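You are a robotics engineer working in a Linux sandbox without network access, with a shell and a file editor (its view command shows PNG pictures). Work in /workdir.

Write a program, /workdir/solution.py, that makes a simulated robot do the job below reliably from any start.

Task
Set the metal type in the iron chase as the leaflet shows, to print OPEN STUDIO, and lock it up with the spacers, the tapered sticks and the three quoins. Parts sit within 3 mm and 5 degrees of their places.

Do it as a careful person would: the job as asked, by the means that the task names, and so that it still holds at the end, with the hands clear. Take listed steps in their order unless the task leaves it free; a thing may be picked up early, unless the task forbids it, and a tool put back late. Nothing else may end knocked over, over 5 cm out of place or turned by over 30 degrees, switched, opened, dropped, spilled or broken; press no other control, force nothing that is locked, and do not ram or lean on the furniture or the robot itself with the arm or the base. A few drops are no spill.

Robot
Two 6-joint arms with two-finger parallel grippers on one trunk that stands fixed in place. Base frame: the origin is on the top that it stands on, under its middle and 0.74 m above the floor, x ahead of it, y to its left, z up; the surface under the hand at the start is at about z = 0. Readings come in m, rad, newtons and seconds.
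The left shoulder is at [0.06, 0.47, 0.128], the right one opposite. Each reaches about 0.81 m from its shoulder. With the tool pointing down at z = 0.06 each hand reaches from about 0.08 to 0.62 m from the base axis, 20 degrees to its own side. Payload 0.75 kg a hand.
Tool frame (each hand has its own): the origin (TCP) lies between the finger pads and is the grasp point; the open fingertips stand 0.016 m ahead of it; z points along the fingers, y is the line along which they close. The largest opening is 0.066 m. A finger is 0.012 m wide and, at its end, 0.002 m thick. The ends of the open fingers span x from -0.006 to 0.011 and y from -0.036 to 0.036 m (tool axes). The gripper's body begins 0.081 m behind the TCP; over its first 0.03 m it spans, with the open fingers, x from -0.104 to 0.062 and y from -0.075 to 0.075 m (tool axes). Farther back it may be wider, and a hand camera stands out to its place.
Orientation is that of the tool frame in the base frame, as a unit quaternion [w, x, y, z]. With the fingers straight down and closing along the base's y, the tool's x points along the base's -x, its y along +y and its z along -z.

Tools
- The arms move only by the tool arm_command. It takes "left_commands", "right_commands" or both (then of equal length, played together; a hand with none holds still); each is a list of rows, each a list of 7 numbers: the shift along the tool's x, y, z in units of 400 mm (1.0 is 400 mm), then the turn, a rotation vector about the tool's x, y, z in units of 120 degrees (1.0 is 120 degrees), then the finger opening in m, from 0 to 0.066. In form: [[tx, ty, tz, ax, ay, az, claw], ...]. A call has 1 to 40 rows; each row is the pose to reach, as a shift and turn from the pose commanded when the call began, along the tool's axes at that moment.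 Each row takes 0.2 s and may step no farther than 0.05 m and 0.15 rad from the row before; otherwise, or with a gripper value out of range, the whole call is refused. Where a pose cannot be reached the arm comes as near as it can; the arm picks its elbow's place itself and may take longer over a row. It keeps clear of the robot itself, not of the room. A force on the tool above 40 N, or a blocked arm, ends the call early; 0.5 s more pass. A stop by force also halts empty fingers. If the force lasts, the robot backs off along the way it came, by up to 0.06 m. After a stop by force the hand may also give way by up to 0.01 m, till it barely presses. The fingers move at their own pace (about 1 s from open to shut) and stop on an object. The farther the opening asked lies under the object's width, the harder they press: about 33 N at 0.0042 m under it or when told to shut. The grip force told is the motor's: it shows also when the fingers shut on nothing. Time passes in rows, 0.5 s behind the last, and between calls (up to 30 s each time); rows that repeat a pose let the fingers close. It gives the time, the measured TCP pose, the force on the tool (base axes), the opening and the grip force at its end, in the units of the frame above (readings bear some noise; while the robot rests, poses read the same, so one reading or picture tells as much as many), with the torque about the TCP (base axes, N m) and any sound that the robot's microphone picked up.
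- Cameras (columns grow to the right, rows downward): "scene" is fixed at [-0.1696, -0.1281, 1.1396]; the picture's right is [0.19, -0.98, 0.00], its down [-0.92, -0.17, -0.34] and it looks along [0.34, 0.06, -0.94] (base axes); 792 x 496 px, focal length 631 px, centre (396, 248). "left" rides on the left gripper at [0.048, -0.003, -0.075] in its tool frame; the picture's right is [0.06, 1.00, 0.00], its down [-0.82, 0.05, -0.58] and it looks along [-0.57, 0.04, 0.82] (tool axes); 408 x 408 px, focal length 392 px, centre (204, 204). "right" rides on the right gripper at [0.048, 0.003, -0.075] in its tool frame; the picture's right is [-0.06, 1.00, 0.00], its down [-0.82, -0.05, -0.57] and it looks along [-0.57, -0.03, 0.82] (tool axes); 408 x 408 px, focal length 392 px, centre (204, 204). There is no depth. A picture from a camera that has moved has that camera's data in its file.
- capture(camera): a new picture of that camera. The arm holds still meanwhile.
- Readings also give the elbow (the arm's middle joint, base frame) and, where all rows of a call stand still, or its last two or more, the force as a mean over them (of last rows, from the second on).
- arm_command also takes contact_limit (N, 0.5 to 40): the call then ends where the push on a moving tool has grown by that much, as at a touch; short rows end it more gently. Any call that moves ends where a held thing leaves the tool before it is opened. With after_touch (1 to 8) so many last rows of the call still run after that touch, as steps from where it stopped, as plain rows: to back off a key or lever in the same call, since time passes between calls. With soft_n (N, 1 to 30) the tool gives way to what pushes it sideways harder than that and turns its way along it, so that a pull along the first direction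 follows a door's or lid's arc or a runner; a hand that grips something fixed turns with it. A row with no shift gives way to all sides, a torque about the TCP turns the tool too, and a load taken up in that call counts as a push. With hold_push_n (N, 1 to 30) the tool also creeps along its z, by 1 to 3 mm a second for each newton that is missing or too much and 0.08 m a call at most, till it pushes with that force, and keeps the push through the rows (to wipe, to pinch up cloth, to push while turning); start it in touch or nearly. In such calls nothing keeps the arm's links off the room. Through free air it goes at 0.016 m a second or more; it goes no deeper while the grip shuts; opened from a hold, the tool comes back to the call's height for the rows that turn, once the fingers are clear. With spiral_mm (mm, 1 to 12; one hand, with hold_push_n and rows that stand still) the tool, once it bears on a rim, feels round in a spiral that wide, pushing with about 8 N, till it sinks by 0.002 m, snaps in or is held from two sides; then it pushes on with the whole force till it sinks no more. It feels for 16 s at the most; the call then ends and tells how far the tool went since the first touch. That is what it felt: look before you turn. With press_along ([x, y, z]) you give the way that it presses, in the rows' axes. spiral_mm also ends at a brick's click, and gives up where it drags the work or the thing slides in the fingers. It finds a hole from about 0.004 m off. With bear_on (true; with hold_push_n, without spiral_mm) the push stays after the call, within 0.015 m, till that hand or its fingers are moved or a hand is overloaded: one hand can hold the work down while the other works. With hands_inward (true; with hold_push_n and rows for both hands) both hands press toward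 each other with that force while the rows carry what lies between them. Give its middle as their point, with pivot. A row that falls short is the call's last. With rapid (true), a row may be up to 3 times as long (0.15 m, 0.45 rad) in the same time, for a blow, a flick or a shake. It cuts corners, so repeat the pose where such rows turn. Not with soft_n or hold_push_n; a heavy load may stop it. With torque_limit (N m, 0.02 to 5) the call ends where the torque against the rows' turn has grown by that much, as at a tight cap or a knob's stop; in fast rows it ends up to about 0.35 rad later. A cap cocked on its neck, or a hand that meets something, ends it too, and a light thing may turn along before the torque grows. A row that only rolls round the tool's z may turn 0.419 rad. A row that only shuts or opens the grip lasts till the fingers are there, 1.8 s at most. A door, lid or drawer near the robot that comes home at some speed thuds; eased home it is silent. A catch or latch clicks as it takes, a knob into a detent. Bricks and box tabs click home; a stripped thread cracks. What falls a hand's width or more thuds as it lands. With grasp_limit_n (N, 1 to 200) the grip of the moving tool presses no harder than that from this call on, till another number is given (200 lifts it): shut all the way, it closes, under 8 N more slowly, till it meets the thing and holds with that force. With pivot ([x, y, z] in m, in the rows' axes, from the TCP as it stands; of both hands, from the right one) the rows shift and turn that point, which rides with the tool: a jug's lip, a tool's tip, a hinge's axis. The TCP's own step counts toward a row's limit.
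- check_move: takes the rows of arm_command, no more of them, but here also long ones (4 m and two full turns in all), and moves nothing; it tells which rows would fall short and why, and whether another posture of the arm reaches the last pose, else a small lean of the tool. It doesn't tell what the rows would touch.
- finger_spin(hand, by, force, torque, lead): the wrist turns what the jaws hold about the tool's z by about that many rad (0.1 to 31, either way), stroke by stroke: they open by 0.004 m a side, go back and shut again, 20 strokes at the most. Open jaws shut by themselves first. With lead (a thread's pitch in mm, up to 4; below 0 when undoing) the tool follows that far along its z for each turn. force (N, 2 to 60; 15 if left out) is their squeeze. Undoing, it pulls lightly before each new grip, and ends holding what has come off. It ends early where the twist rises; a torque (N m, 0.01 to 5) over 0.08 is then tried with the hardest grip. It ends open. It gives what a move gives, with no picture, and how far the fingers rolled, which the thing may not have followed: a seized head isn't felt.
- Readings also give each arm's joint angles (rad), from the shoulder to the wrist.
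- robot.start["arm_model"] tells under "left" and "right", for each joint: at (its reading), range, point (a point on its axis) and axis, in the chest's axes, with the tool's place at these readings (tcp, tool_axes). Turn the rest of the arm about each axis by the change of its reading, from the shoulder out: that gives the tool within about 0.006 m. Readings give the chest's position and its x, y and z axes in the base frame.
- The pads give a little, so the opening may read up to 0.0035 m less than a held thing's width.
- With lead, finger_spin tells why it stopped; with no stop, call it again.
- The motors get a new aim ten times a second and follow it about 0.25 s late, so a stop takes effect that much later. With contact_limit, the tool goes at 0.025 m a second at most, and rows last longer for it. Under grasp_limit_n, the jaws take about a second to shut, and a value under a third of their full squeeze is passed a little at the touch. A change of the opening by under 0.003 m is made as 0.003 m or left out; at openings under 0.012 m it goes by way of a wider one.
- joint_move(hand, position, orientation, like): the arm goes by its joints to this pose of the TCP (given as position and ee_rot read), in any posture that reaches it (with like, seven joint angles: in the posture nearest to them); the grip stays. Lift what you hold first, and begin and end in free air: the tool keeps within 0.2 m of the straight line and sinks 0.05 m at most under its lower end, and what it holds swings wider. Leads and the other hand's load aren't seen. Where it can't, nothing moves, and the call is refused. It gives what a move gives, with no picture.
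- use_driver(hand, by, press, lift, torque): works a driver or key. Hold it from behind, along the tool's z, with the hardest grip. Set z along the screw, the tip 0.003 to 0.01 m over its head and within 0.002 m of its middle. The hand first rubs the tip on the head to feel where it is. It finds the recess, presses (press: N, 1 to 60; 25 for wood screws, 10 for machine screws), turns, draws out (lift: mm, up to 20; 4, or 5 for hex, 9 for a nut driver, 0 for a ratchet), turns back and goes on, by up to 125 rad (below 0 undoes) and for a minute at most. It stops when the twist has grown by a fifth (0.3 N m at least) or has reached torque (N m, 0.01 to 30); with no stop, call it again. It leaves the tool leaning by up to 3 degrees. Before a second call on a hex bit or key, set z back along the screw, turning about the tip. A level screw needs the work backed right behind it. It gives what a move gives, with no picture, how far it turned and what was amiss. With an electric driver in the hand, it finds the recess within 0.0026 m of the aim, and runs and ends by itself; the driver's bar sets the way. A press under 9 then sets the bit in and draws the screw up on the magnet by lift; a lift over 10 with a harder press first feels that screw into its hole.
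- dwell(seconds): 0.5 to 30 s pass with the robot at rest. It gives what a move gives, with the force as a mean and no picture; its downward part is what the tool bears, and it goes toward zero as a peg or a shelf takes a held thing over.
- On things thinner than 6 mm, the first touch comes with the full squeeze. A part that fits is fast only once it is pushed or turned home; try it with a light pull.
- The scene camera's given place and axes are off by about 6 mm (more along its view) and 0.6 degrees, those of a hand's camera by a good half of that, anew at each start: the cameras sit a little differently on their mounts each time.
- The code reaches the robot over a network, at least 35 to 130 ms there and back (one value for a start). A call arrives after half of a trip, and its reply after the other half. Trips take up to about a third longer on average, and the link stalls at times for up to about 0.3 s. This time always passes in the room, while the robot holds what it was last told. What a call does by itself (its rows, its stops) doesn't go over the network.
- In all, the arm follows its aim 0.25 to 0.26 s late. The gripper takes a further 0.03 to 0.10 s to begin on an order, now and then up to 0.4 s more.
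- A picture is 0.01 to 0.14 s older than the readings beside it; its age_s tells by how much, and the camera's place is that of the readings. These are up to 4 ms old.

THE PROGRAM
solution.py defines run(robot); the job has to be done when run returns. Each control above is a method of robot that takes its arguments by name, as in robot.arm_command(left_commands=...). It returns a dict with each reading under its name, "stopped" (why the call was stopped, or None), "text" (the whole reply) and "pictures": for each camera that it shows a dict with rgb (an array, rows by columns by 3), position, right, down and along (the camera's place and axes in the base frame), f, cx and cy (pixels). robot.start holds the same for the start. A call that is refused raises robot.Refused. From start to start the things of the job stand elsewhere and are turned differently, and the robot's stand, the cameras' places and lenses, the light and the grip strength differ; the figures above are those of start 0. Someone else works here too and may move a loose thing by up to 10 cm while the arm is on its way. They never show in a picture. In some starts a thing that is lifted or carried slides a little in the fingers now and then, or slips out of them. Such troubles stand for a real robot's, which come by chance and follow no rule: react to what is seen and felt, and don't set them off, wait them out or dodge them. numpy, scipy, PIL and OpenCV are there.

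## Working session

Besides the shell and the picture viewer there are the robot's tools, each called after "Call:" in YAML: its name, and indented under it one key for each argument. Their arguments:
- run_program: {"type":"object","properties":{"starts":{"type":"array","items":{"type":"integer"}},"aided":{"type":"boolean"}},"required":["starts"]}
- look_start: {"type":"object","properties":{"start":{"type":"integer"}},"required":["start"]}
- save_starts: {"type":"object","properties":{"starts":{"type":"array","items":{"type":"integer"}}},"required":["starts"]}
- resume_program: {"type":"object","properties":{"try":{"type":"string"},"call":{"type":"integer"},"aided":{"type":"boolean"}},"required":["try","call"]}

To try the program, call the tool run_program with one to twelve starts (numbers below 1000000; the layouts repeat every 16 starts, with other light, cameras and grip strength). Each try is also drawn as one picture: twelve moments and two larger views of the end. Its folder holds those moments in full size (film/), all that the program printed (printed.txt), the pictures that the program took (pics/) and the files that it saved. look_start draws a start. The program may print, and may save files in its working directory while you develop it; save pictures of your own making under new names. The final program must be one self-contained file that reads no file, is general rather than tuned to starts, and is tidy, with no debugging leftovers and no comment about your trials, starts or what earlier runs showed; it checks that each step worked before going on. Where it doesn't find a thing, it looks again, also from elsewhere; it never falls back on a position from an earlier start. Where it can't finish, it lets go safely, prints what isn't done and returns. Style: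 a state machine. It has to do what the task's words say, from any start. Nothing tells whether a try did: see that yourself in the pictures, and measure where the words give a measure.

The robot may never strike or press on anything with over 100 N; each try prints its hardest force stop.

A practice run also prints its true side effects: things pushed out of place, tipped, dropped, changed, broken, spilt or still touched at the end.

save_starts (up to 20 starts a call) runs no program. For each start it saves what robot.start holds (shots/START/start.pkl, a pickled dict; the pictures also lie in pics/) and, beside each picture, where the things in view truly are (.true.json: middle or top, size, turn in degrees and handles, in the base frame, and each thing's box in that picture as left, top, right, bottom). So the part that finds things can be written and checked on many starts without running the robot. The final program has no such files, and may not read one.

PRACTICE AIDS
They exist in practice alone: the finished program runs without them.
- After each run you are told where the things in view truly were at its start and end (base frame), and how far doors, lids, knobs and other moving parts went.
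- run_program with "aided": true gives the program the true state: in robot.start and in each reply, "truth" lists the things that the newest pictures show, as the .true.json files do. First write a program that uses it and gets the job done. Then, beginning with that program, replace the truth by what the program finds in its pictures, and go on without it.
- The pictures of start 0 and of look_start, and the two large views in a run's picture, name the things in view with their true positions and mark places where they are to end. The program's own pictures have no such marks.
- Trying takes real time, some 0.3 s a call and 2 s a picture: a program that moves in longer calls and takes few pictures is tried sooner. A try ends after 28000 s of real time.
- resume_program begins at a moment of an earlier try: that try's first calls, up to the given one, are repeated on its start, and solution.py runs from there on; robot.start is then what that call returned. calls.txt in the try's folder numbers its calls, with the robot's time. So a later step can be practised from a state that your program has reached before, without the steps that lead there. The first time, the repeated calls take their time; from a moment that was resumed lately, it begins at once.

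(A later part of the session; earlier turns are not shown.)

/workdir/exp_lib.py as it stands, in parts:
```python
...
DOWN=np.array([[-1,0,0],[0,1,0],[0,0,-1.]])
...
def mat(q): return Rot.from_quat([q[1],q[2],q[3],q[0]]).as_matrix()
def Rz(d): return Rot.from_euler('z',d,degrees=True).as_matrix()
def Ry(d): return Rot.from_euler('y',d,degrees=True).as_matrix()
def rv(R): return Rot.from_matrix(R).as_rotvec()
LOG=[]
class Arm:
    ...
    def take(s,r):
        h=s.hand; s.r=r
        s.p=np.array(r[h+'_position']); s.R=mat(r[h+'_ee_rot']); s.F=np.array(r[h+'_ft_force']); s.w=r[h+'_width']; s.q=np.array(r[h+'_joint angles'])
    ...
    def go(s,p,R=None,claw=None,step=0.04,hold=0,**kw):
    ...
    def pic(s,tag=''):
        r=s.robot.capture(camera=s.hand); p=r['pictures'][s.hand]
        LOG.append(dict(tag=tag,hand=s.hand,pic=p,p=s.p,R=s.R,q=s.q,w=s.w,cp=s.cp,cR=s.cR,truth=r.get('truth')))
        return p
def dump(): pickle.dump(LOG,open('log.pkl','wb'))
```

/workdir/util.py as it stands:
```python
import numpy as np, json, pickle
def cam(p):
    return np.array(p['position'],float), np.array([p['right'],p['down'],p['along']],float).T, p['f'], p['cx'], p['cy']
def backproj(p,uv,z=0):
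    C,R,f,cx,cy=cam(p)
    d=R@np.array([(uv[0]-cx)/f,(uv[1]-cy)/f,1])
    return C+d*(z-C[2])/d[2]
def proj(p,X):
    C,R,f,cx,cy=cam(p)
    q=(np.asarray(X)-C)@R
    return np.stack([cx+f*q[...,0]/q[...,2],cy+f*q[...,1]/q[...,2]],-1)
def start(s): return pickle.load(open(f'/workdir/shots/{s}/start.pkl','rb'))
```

```bash
cd /workdir; head -30 runs/005_start0/printed.txt | cut -c1-700; ls runs/005_start0; cat > mont.py <<'EOF'
import sys,glob
from PIL import Image
def mont(fs,out='view/a.png',cols=4,sc=1.0):
    ims=[Image.open(f) if isinstance(f,str) else Image.fromarray(f) for f in fs]
    w=int(max(i.width for i in ims)*sc); h=int(max(i.height for i in ims)*sc)
    cols=min(cols,len(ims)); rows=(len(ims)+cols-1)//cols
    W=Image.new('RGB',(w*cols,h*rows))
    for k,i in enumerate(ims): W.paste(i.resize((int(i.width*sc),int(i.height*sc)),Image.LANCZOS),((k%cols)*w,(k//cols)*h))
    W.save('/workdir/'+out)
if __name__=='__main__':
    mont(sys.argv[3:],cols=int(sys.argv[1]),sc=float(sys.argv[2]))
EOF
python3 mont.py 4 1 $(ls runs/005_start0/pics/*.png | grep -v 000_)
```

```text
/workdir/runs/005_start0 2
gripper_force: 0.0
left_joint angles: [0.62, -0.112, 0.0, 2.135, 0.002, 1.117, -0.881]
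left_elbow: [0.081, 0.455, 0.4329]
right_position: [0.2778, -0.0773, 0.2491]
right_ee_rot: [-0.004, -0.002, 1.0, -0.007]
right_ft_force: [-1.9, -3.7, -2.6]
right_wrist_torque: [0.09, -0.18, 0.01]
right_width: 0.0659
right_gripper_force: 0.0
right_joint angles: [1.063, 0.347, 0.0, 1.025, 0.002, 1.785, 1.059]
right_elbow: [0.1371, -0.332, 0.39]
left joints allow a turn about the tool's z of: [2.094, -3.84]
chest position: [-0.0001, 0.0001, 0.1279]
chest axes: [[1.0, 0.0, 0.0], [0.0, 1.0, 0.0], [0.0, 0.0, 1.0]] [] ['stopped', 'text', 'clock', 'chest position', 'chest axes', 'truth', 'pictures']
(array([ 0.8, -1. ,  1.7]), array([-0.16, -0.01,  0.13])) 0.6522026062011719
corr [-0.1 -0.7 -0.5] [-0.16 -0.01 -0.03] 3.5 0.18724298477172852
corr [-0.3 -0.5 -1. ] [-0.16 -0.01 -0.03] 4.3 0.18409276008605957
corr [-0.8  1.3 -0.9] [ 0.32  0.17 -0.03] 5.0 0.18447422981262207
corr [-0.8  1.3 -0.9] [ 0.32  0.17 -0.03] 5.8 0.4179117679595947
pic 0.2962920665740967
[-0.7  1.3 -0.8][-0.6  1.2 -0.7][-0.4  1.5 -0.6][1.  2.1 0.1][1.5 1.7 0.6][3.  1.9 1.1][3.1 1.8 1.2][3.2 1.8 1.3][3.2 1.8 1.3][3.  1.4 1.2][2.7 1.  1. ][1.7 0.7 0.7][ 0.5  1.1 -0.2][ 0.4  1.2 -0.2][-1.5  1.4 -1. ][-1.6  1.4 -1. ][-1.6  1.4 -1. ][-1.6  1.4 -1. ]
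[-1.5  1.4 -0.9][-1.2  1.8 -0.9][-0.4  3.  -0.7][-0.1  4.  -0.8][ 0.1  4.3 -0.8][ 0.3  4.6 -0.9][ 0.4  4.9 -1. ][ 0.4  4.9 -0.9][ 0.2  4.6 -0.9][-0.4  3.6 -0.9][-0.5  3.4 -0.8][-0.9  2.5 -0.7][-1.5  1.9 -0.5][-1.9  1.  -0.4][-1.8  0.9 -0.2][-1.6  0.7 -0.1][-1.5  0.7 -0.1][-1.5  0.6  0. ]
[-1.4  0.6  0.1][-1.6  1.   0.5][-2.1  1.4  0.6][-2.   1.4  0.9][-2.   1.2  1.3][-2.2  1.5  2. ][-2.   1.4  2.4][-1.9  1.3  2.7][-1.5  1.   2.8][-0.5  0.1  2.9][-0.5  0.1  2.8][ 0.5 -0.4  2.7][ 0.5 -0.3  2.5][ 1.  -0.7  2.1][ 0.8 -0.5  1.2][ 0.7 -0.4  1.1][ 0.7 -0.3  1. ][ 0.5 -0.2  0.9]
0.05 47.4
0.03 48.4
0.0149 49.4
0.0 50.4
(array([-2.9,  3.9,  0.7]), array([ 0.07,  0.41, -0.14])) [-4.   3.8  0.5]
stopped in row 2 (left hand): the force on the tool changed by as much as was asked; the commanded pose now lies on the row's line, as far along as the tool got [0.303  0.2489 0.0156] [ 1.4 -1.3  2.2] 54.0
calls.txt
film
film.png
log.pkl
pics
printed.txt
solution.py
```

View /workdir/view/a.png

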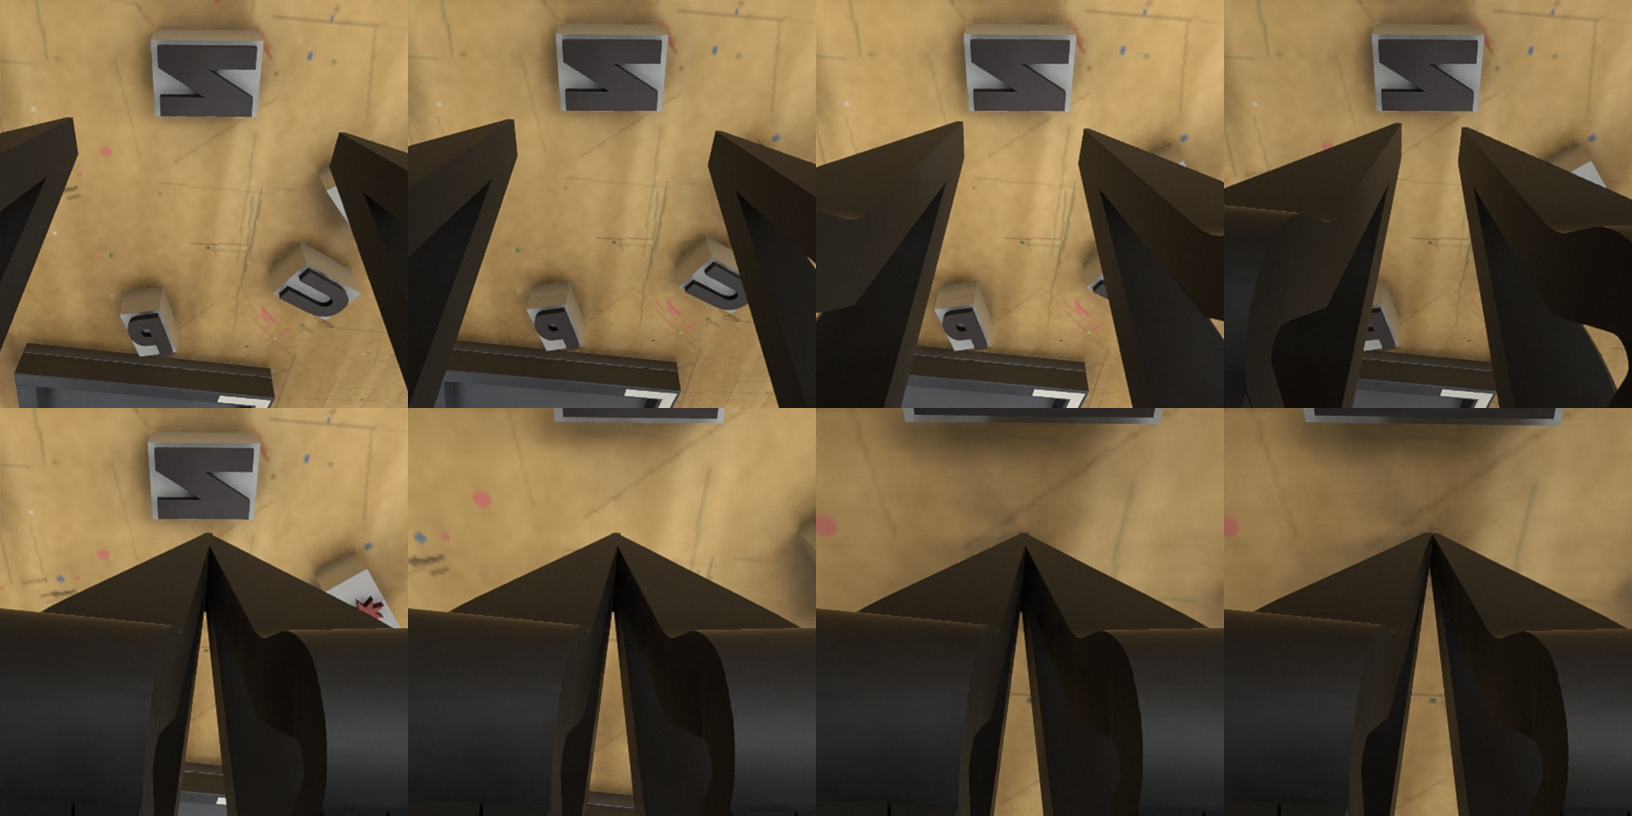

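```bash
cd /workdir; cat > kin0.py <<'EOF'
def rotv(v): return Rot.from_rotvec(v).as_matrix()
def rx(a): c,s=np.cos(a),np.sin(a); return np.array([[1,0,0],[0,c,-s],[0,s,c]])
def ry(a): c,s=np.cos(a),np.sin(a); return np.array([[c,0,s],[0,1,0],[-s,0,c]])
def rz(a): c,s=np.cos(a),np.sin(a); return np.array([[c,-s,0],[s,c,0],[0,0,1]])
L1=np.hypot(0.3,0.05955); OFF=np.arctan2(0.05955,0.3); L2=0.3; L3=0.2
TOOL=np.array([[0,0,1],[0,1,0],[-1,0,0.]])
SH={'left':np.array([0.06,0.47,0.128]),'right':np.array([0.06,-0.47,0.128])}
SG={'left':np.array([-1,1,1,-1,1,-1]),'right':np.array([1,1,1,1,1,1])}
def six(q7): return np.array(q7)[[0,1,3,4,5,6]]
def fk(hand,q,full=False):
    a=q*SG[hand]
    R0=rz(a[0]); e=SH[hand]+R0@ry(a[1]+OFF)@[0,0,L1]
    R1=R0@ry(a[1]+a[2]-np.pi/2); w=e+R1[:,0]*L2
    R2=R1@rx(a[3])@ry(a[4]); R3=R2@rx(a[5])
    p=w+R3[:,0]*L3
    if full: return p,R3@TOOL,np.array([SH[hand],SH[hand],e,w,w,w]),np.array([[0,0,1],R0[:,1],R0[:,1],R1[:,0],R2[:,1],R2[:,0]])*SG[hand][:,None]
    return p,R3@TOOL
def ik(hand,p,R):
    w=p-R[:,2]*L3-SH[hand]; a0=np.arctan2(w[1],w[0]); r=np.hypot(w[0],w[1]); d=np.hypot(r,w[2])
    if d>L1+L2-1e-4: return None
    bend=np.pi-np.arccos((L1*L1+L2*L2-d*d)/(2*L1*L2))
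    a1=np.arctan2(r,w[2])-np.arccos((L1*L1+d*d-L2*L2)/(2*L1*d))-OFF
    a2=bend+OFF
    M=(rz(a0)@ry(a1+a2-np.pi/2)).T@R@TOOL.T
    a4=np.arccos(np.clip(M[0,0],-1,1)); a3=np.arctan2(M[1,0],-M[2,0]); a5=np.arctan2(M[0,1],M[0,2])
    return np.array([a0,a1,a2,a3,a4,a5])*SG[hand]
EOF
cat > t.py <<'EOF'
exec(open('exp_lib.py').read()); exec(open('kin0.py').read())
from util import *
for s in (0,4,7):
    st=start(s)
    for h in ('left','right'):
        m=st['arm_model'][h]; q=six(m['at']); p,R,P,A=fk(h,q,True)
        print(h,(p-[0,0,0.128]-m['tcp'])*1000, np.degrees(rv(R@np.array(m['tool_axes']).T.T)), np.abs(A-np.array(m['axis'])[[0,1,3,4,5,6]]).max(), ik(h,p,R)-q, (p-st[h+'_position'])*1000,np.degrees(rv(R@mat(st[h+'_ee_rot']).T)))
EOF
python3 t.py
```

```text
left [-0.1523 -0.0548 -0.2679] [-0.0061  0.0434 -0.0458] 0.0001078674466759022 [-0.  0.  0. -0. -0. -0.] [-0.0523  0.0452 -0.3679] [0.063  0.0602 0.0141]
right [-0.0485 -0.0321 -0.3019] [0.0042 0.0485 0.0435] 0.00011296771096641622 [ 0.  0.  0. -0.  0.  0.] [ 0.0515  0.0679 -0.4019] [-0.0133  0.1459  0.0458]
left [-0.048   0.0166 -0.2582] [-0.0007  0.0436 -0.0517] 9.810423937250956e-05 [ 0.  0. -0.  0.  0.  0.] [-0.248  -0.0834 -0.2582] [-0.0491  0.0549 -0.0114]
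right [-0.0955 -0.0421 -0.3261] [0.0016 0.0506 0.0461] 8.003450575554615e-05 [-0.  0. -0. -0.  0. -0.] [-0.1955 -0.0421 -0.5261] [0.0301 0.0334 0.0203]
left [-0.1123 -0.0261 -0.2558] [-0.0055  0.0431 -0.0501] 7.572488561684299e-05 [-0.  0.  0.  0. -0.  0.] [-0.0123  0.0739 -0.5558] [ 0.006   0.1062 -0.0757]
right [-0.0377  0.0088 -0.2491] [0.002  0.0493 0.0426] 0.00010212362894979066 [ 0. -0. -0. -0.  0. -0.] [-0.1377 -0.0912 -0.1491] [0.0363 0.0408 0.0511]
```

```bash
cd /workdir; cat > e2.py <<'EOF'
LO=np.array([-3.054,-1.815,0.25,-3.0,-1.83,-3.0]); HI=np.array([3.054,1.22,3.1,3.0,2.19,3.0])
def ok(h,p,R):
    q=ik(h,p,R); return q is not None and np.all(q>LO) and np.all(q<HI) and q[2]>0.45 and q[4]>0.3
def travel(A,p,R):
    q0=ik(A.hand,A.cp,A.cR); q1=ik(A.hand,p,R)
    poses=[]; n=2
    while True:
        poses=[fk(A.hand,q0+(q1-q0)*k/n) for k in range(n+1)]
        if all(np.linalg.norm(a[0]-b[0])<0.045 and np.linalg.norm(rv(a[1].T@b[1]))<0.14 for a,b in zip(poses,poses[1:])): break
        n+=1
    zmin=min(A.cp[2],p[2])
    poses=[(np.array([a[0],a[1],max(a[2],zmin)]),b) for a,b in poses[1:]]
    while poses:
        ch,poses=poses[:18],poses[18:]
        rows=[[*map(float,A.cR.T@(a-A.cp)/0.4),*map(float,np.degrees(rv(A.cR.T@b))/120),A.claw] for a,b in ch]
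        r=A.robot.arm_command(**{A.hand+'_commands':rows}); A.take(r); A.cp,A.cR=ch[-1]
        if r['stopped']: print(r['stopped']); A.cp=A.p.copy(); A.cR=A.R.copy(); return
def scene(robot,tag):
    r=robot.capture(camera='scene'); LOG.append(dict(tag=tag,hand='scene',pic=r['pictures']['scene'],truth=r.get('truth')))
def run(robot):
    rng=np.random.default_rng(1)
    A={h:Arm(robot,h) for h in ('left','right')}
    T=robot.start['truth']
    T=T['things'] if isinstance(T,dict) else T
    ch=[t for t in T if 'chase' in t['name']][0]; c=np.array(ch['centre'])
    def park(h):
        s=1 if h=='left' else -1
        travel(A[h],np.array([0.18,0.72*s,0.25]),Rz(s*60)@DOWN)
    park('left'); park('right'); scene(robot,'scene')
    for h in A:
        a=A[h]; s=1 if h=='left' else -1
        travel(a,np.array([0.28,0.2*s,0.2]),Rz(-s*50)@DOWN)
        n=0
        while n<22:
            tgt=c+[rng.uniform(-.08,.08),s*rng.uniform(-0.03,.12),0]
            yaw=-s*65+rng.uniform(-150,150); R=Rz(yaw)@Ry(rng.uniform(-20,30))@DOWN
            d=rng.uniform(0.08,0.25); C=tgt-(R@np.array([-0.3,0,0.95]))*(d+0.08); p=C-R@[0.048,0,-0.075]
            if p[2]<0.08 or p[0]>0.37 or np.hypot(*p[:2])<0.2 or not ok(h,p,R): continue
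            travel(a,p,R); a.pic('chase'); n+=1
        if h=='left':
            for t in T:
                if 'block' not in t['name']: continue
                n=0
                for k in range(50):
                    R=Rz(t['yaw']+90*rng.integers(4))@Ry(rng.choice([0,0,20,-15]))@DOWN
                    p=np.array(t['centre'])-R[:,2]*(0.065+0.05*n)+R[:,0]*0.005
                    b=p-R[:,0]*0.12-R[:,2]*0.1
                    if not ok(h,p,R) or b[0]>0.48 or np.hypot(*b[:2])<0.13 or np.hypot(*p[:2])<0.15 or np.hypot(*(b-SH[h])[:2])<0.15 or np.hypot(*(p-SH[h])[:2])<0.18: continue
                    if a.cp[2]<0.12: a.go(a.cp+[0,0,0.04])
                    travel(a,p,R); a.pic(t['name']); n+=1
                    if n==2: break
        else:
            for x,y in [(0.14,-0.2),(0.25,-0.2),(0.36,-0.2),(0.38,-0.32),(0.25,-0.32),(0.3,-0.45),(0.42,-0.45)]:
                for z in (0.12,0.22):
                    p=np.array([x,y,z]); R=Rz(np.degrees(np.arctan2(y+0.47,x-0.06))+rng.uniform(-40,40))@Ry(15)@DOWN
                    if ok(h,p,R): travel(a,p,R); a.pic('grid')
        a.go(a.cp+[0,0,0.05]); park(h)
    if abs(c[0]-0.266)<0.002:
        travel(A['left'],np.array([0.26,0.02,0.16]),Rz(-90)@DOWN)
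        travel(A['right'],np.array([0.26,-0.2,0.19]),Rz(90)@Ry(-55)@DOWN)
        travel(A['right'],np.array([0.26,-0.07,0.18]),Rz(90)@Ry(-55)@DOWN)
        for w in (0.066,0.03,0):
            A['left'].go(A['left'].cp,claw=w); A['right'].pic('finger')
        A['right'].go(A['right'].cp+[0,-0.02,0])
        travel(A['left'],np.array([0.26,0.02,0.16]),Rz(0)@DOWN); A['right'].pic('finger')
        A['right'].go(A['right'].cp+[0,-0.12,0.05]); A['right'].pic('finger')
        travel(A['left'],np.array([0.26,0.02,0.16]),Rz(-90)@DOWN); A['right'].pic('finger')
    scene(robot,'scene')
    dump()
EOF
cat exp_lib.py kin0.py e2.py > solution.py
```

```text
(no output)
```

Call:
run_program:
  starts: [0,4]
  aided: true

```text
start 0: the program crashed; ended at 147 s after 96 calls; force stops 0; side effects: framing leaflet was pushed out of place; picture: runs/006_start0/film.png
truly, at the start (base frame, m): iron chase middle [0.266, -0.03, 0.012], turned -96.0 degrees; short spacer bar middle [0.331, -0.285, 0.008], turned -46.0 degrees; long spacer bar middle [0.112, 0.076, 0.008], turned 69.0 degrees; star block middle [0.383, 0.244, 0.012], turned -139.0 degrees; letter n block middle [0.3, 0.299, 0.012], turned -86.0 degrees; letter e block middle [0.277, 0.377, 0.012], turned -88.0 degrees; letter p block middle [0.278, 0.139, 0.012], turned 16.0 degrees; letter o block middle [0.451, 0.355, 0.012], turned 67.0 degrees; star block middle [0.18, 0.356, 0.012], turned -48.0 degrees; letter o block middle [0.037, 0.273, 0.012], turned -76.0 degrees; letter i block middle [0.103, -0.114, 0.012], turned -99.0 degrees; letter d block middle [0.419, 0.457, 0.012], turned 18.0 degrees; letter u block middle [0.374, 0.183, 0.012], turned 60.0 degrees; letter t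 block middle [0.182, 0.279, 0.012], turned 81.0 degrees; letter s block middle [0.094, 0.292, 0.012], turned -171.0 degrees; thin spacer strip middle [0.471, -0.43, 0.008], turned 81.0 degrees
truly, at the end (base frame, m): iron chase middle [0.266, -0.03, 0.012], turned -96.0 degrees; short spacer bar middle [0.331, -0.285, 0.008], turned -46.0 degrees; long spacer bar middle [0.112, 0.076, 0.008], turned 69.0 degrees; star block middle [0.383, 0.244, 0.012], turned -139.0 degrees; letter n block middle [0.3, 0.299, 0.012], turned -86.0 degrees; letter e block middle [0.277, 0.377, 0.012], turned -88.0 degrees; letter p block middle [0.278, 0.139, 0.012], turned 16.0 degrees; letter o block middle [0.451, 0.355, 0.012], turned 67.0 degrees; star block middle [0.18, 0.356, 0.012], turned -48.0 degrees; letter o block middle [0.037, 0.273, 0.012], turned -76.0 degrees; letter i block middle [0.068, -0.201, 0.012], turned -106.0 degrees; letter d block middle [0.419, 0.457, 0.012], turned 18.0 degrees; letter u block middle [0.374, 0.183, 0.012], turned 60.0 degrees; letter s block middle [0.094, 0.292, 0.012], turned -171.0 degrees; thin spacer strip middle [0.471, -0.43, 0.008], turned 81.0 degrees; long tapered stick middle [0.153, -0.353, 0.008], turned 165.0 degrees
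Traceback (most recent call last):
  File "solution.py", line 111, in run
    travel(a,p,R); a.pic(t['name']); n+=1
    ~~~~~~^^^^^^^
  File "solution.py", line 69, in travel
    poses=[fk(A.hand,q0+(q1-q0)*k/n) for k in range(n+1)]
                         ~~^~~
TypeError: unsupported operand type(s) for -: 'float' and 'NoneType'

start 4: the program ran to its end; ended at 368 s after 215 calls; force stops 0; side effects: framing leaflet was pushed out of place; picture: runs/006_start4/film.png
truly, at the start (base frame, m): iron chase middle [0.312, -0.015, 0.012], turned 9.0 degrees; short spacer bar middle [0.403, -0.242, 0.008], turned 105.0 degrees; long spacer bar middle [0.251, -0.177, 0.008], turned -10.0 degrees; star block middle [0.271, 0.169, 0.012], turned -132.0 degrees; letter n block middle [0.128, -0.08, 0.012], turned 20.0 degrees; letter e block middle [0.467, 0.168, 0.012], turned 23.0 degrees; letter p block middle [0.254, 0.311, 0.012], turned -112.0 degrees; letter o block middle [0.48, 0.256, 0.012], turned -146.0 degrees; star block middle [0.349, 0.22, 0.012], turned 47.0 degrees; letter o block middle [0.262, 0.468, 0.012], turned -102.0 degrees; letter i block middle [0.025, 0.227, 0.012], turned -4.0 degrees; letter d block middle [0.074, 0.074, 0.012], turned -73.0 degrees; letter u block middle [0.2, 0.138, 0.012], turned 123.0 degrees; letter t block middle [0.169, 0.221, 0.012], turned 144.0 degrees; letter s block middle [0.407, 0.149, 0.012], turned -162.0 degrees; thin spacer strip middle [0.373, -0.306, 0.008], turned 179.0 degrees
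truly, at the end (base frame, m): iron chase middle [0.312, -0.015, 0.012], turned 9.0 degrees; short spacer bar middle [0.403, -0.242, 0.008], turned 105.0 degrees; long spacer bar middle [0.251, -0.177, 0.008], turned -10.0 degrees; star block middle [0.271, 0.169, 0.012], turned -132.0 degrees; letter n block middle [0.128, -0.08, 0.012], turned 20.0 degrees; letter e block middle [0.467, 0.168, 0.012], turned 23.0 degrees; letter p block middle [0.254, 0.311, 0.012], turned -112.0 degrees; letter o block middle [0.48, 0.256, 0.012], turned -146.0 degrees; star block middle [0.349, 0.22, 0.012], turned 47.0 degrees; letter o block middle [0.262, 0.468, 0.012], turned -102.0 degrees; letter i block middle [0.025, 0.227, 0.012], turned -4.0 degrees; letter d block middle [0.074, 0.074, 0.012], turned -73.0 degrees; letter u block middle [0.2, 0.138, 0.012], turned 123.0 degrees; letter t block middle [0.169, 0.221, 0.012], turned 144.0 degrees; letter s block middle [0.407, 0.149, 0.012], turned -162.0 degrees; thin spacer strip middle [0.373, -0.306, 0.008], turned 179.0 degrees
```

View /workdir/runs/006_start4/film.png

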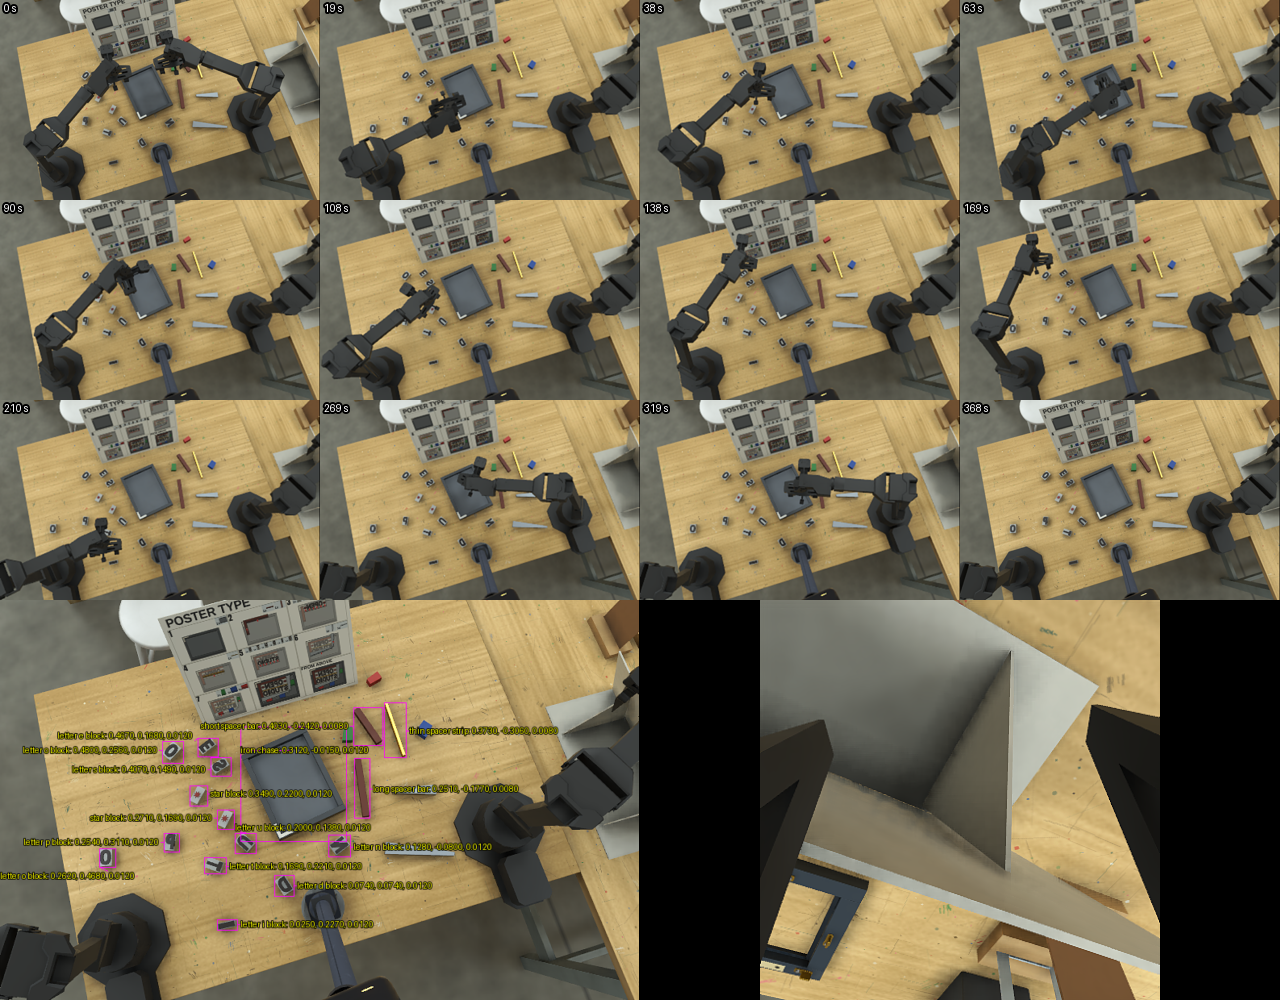

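```bash
cd /workdir; python3 -c "
import pickle
from mont import mont
L=pickle.load(open('runs/006_start4/log.pkl','rb'))
print([(i,l['tag']) for i,l in enumerate(L)])
mont([l['pic']['rgb'] for l in L if 'block' in l['tag']][::2],cols=4)
"
```

```text
[(0, 'scene'), (1, 'chase'), (2, 'chase'), (3, 'chase'), (4, 'chase'), (5, 'chase'), (6, 'chase'), (7, 'chase'), (8, 'chase'), (9, 'chase'), (10, 'chase'), (11, 'chase'), (12, 'chase'), (13, 'chase'), (14, 'chase'), (15, 'chase'), (16, 'chase'), (17, 'chase'), (18, 'chase'), (19, 'chase'), (20, 'chase'), (21, 'chase'), (22, 'chase'), (23, 'star block'), (24, 'star block'), (25, 'letter n block'), (26, 'letter n block'), (27, 'letter e block'), (28, 'letter e block'), (29, 'letter p block'), (30, 'letter p block'), (31, 'letter o block'), (32, 'letter o block'), (33, 'star block'), (34, 'star block'), (35, 'letter o block'), (36, 'letter o block'), (37, 'letter i block'), (38, 'letter i block'), (39, 'letter u block'), (40, 'letter u block'), (41, 'letter t block'), (42, 'letter t block'), (43, 'letter s block'), (44, 'letter s block'), (45, 'chase'), (46, 'chase'), (47, 'chase'), (48, 'chase'), (49, 'chase'), (50, 'chase'), (51, 'chase'), (52, 'chase'), (53, 'chase'), (54, 'chase'), (55, 'chase'), (56, 'chase'), (57, 'chase'), (58, 'chase'), (59, 'chase'), (60, 'chase'), (61, 'chase'), (62, 'chase'), (63, 'chase'), (64, 'chase'), (65, 'chase'), (66, 'chase'), (67, 'grid'), (68, 'grid'), (69, 'grid'), (70, 'grid'), (71, 'grid'), (72, 'grid'), (73, 'grid'), (74, 'grid'), (75, 'grid'), (76, 'grid'), (77, 'grid'), (78, 'grid'), (79, 'grid'), (80, 'grid'), (81, 'scene')]
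```

View /workdir/view/a.png

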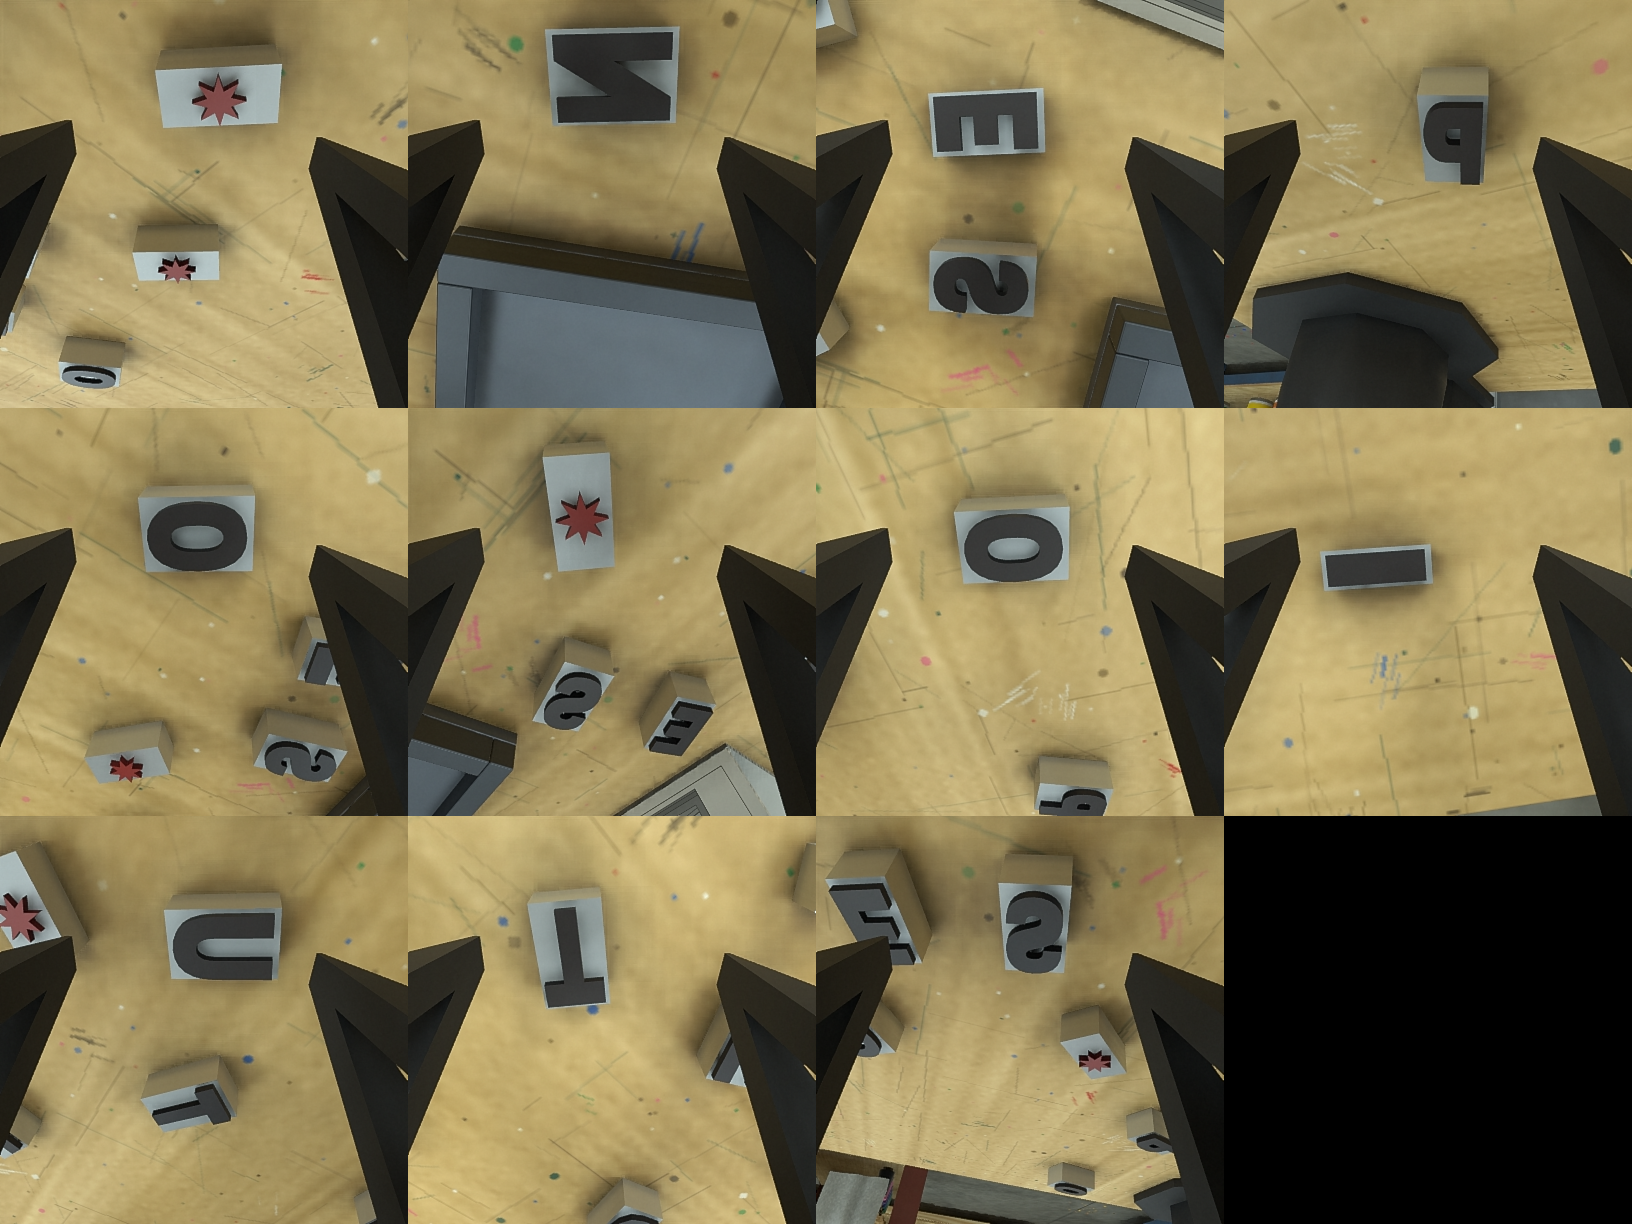

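```bash
cd /workdir; python3 -c "
import pickle
from mont import mont
L=pickle.load(open('runs/006_start4/log.pkl','rb'))
mont([L[i]['pic']['rgb'] for i in (1,4,9,47,67,69,71,73,74,75,77,79)],cols=4)
"
```

```text
(no output)
```

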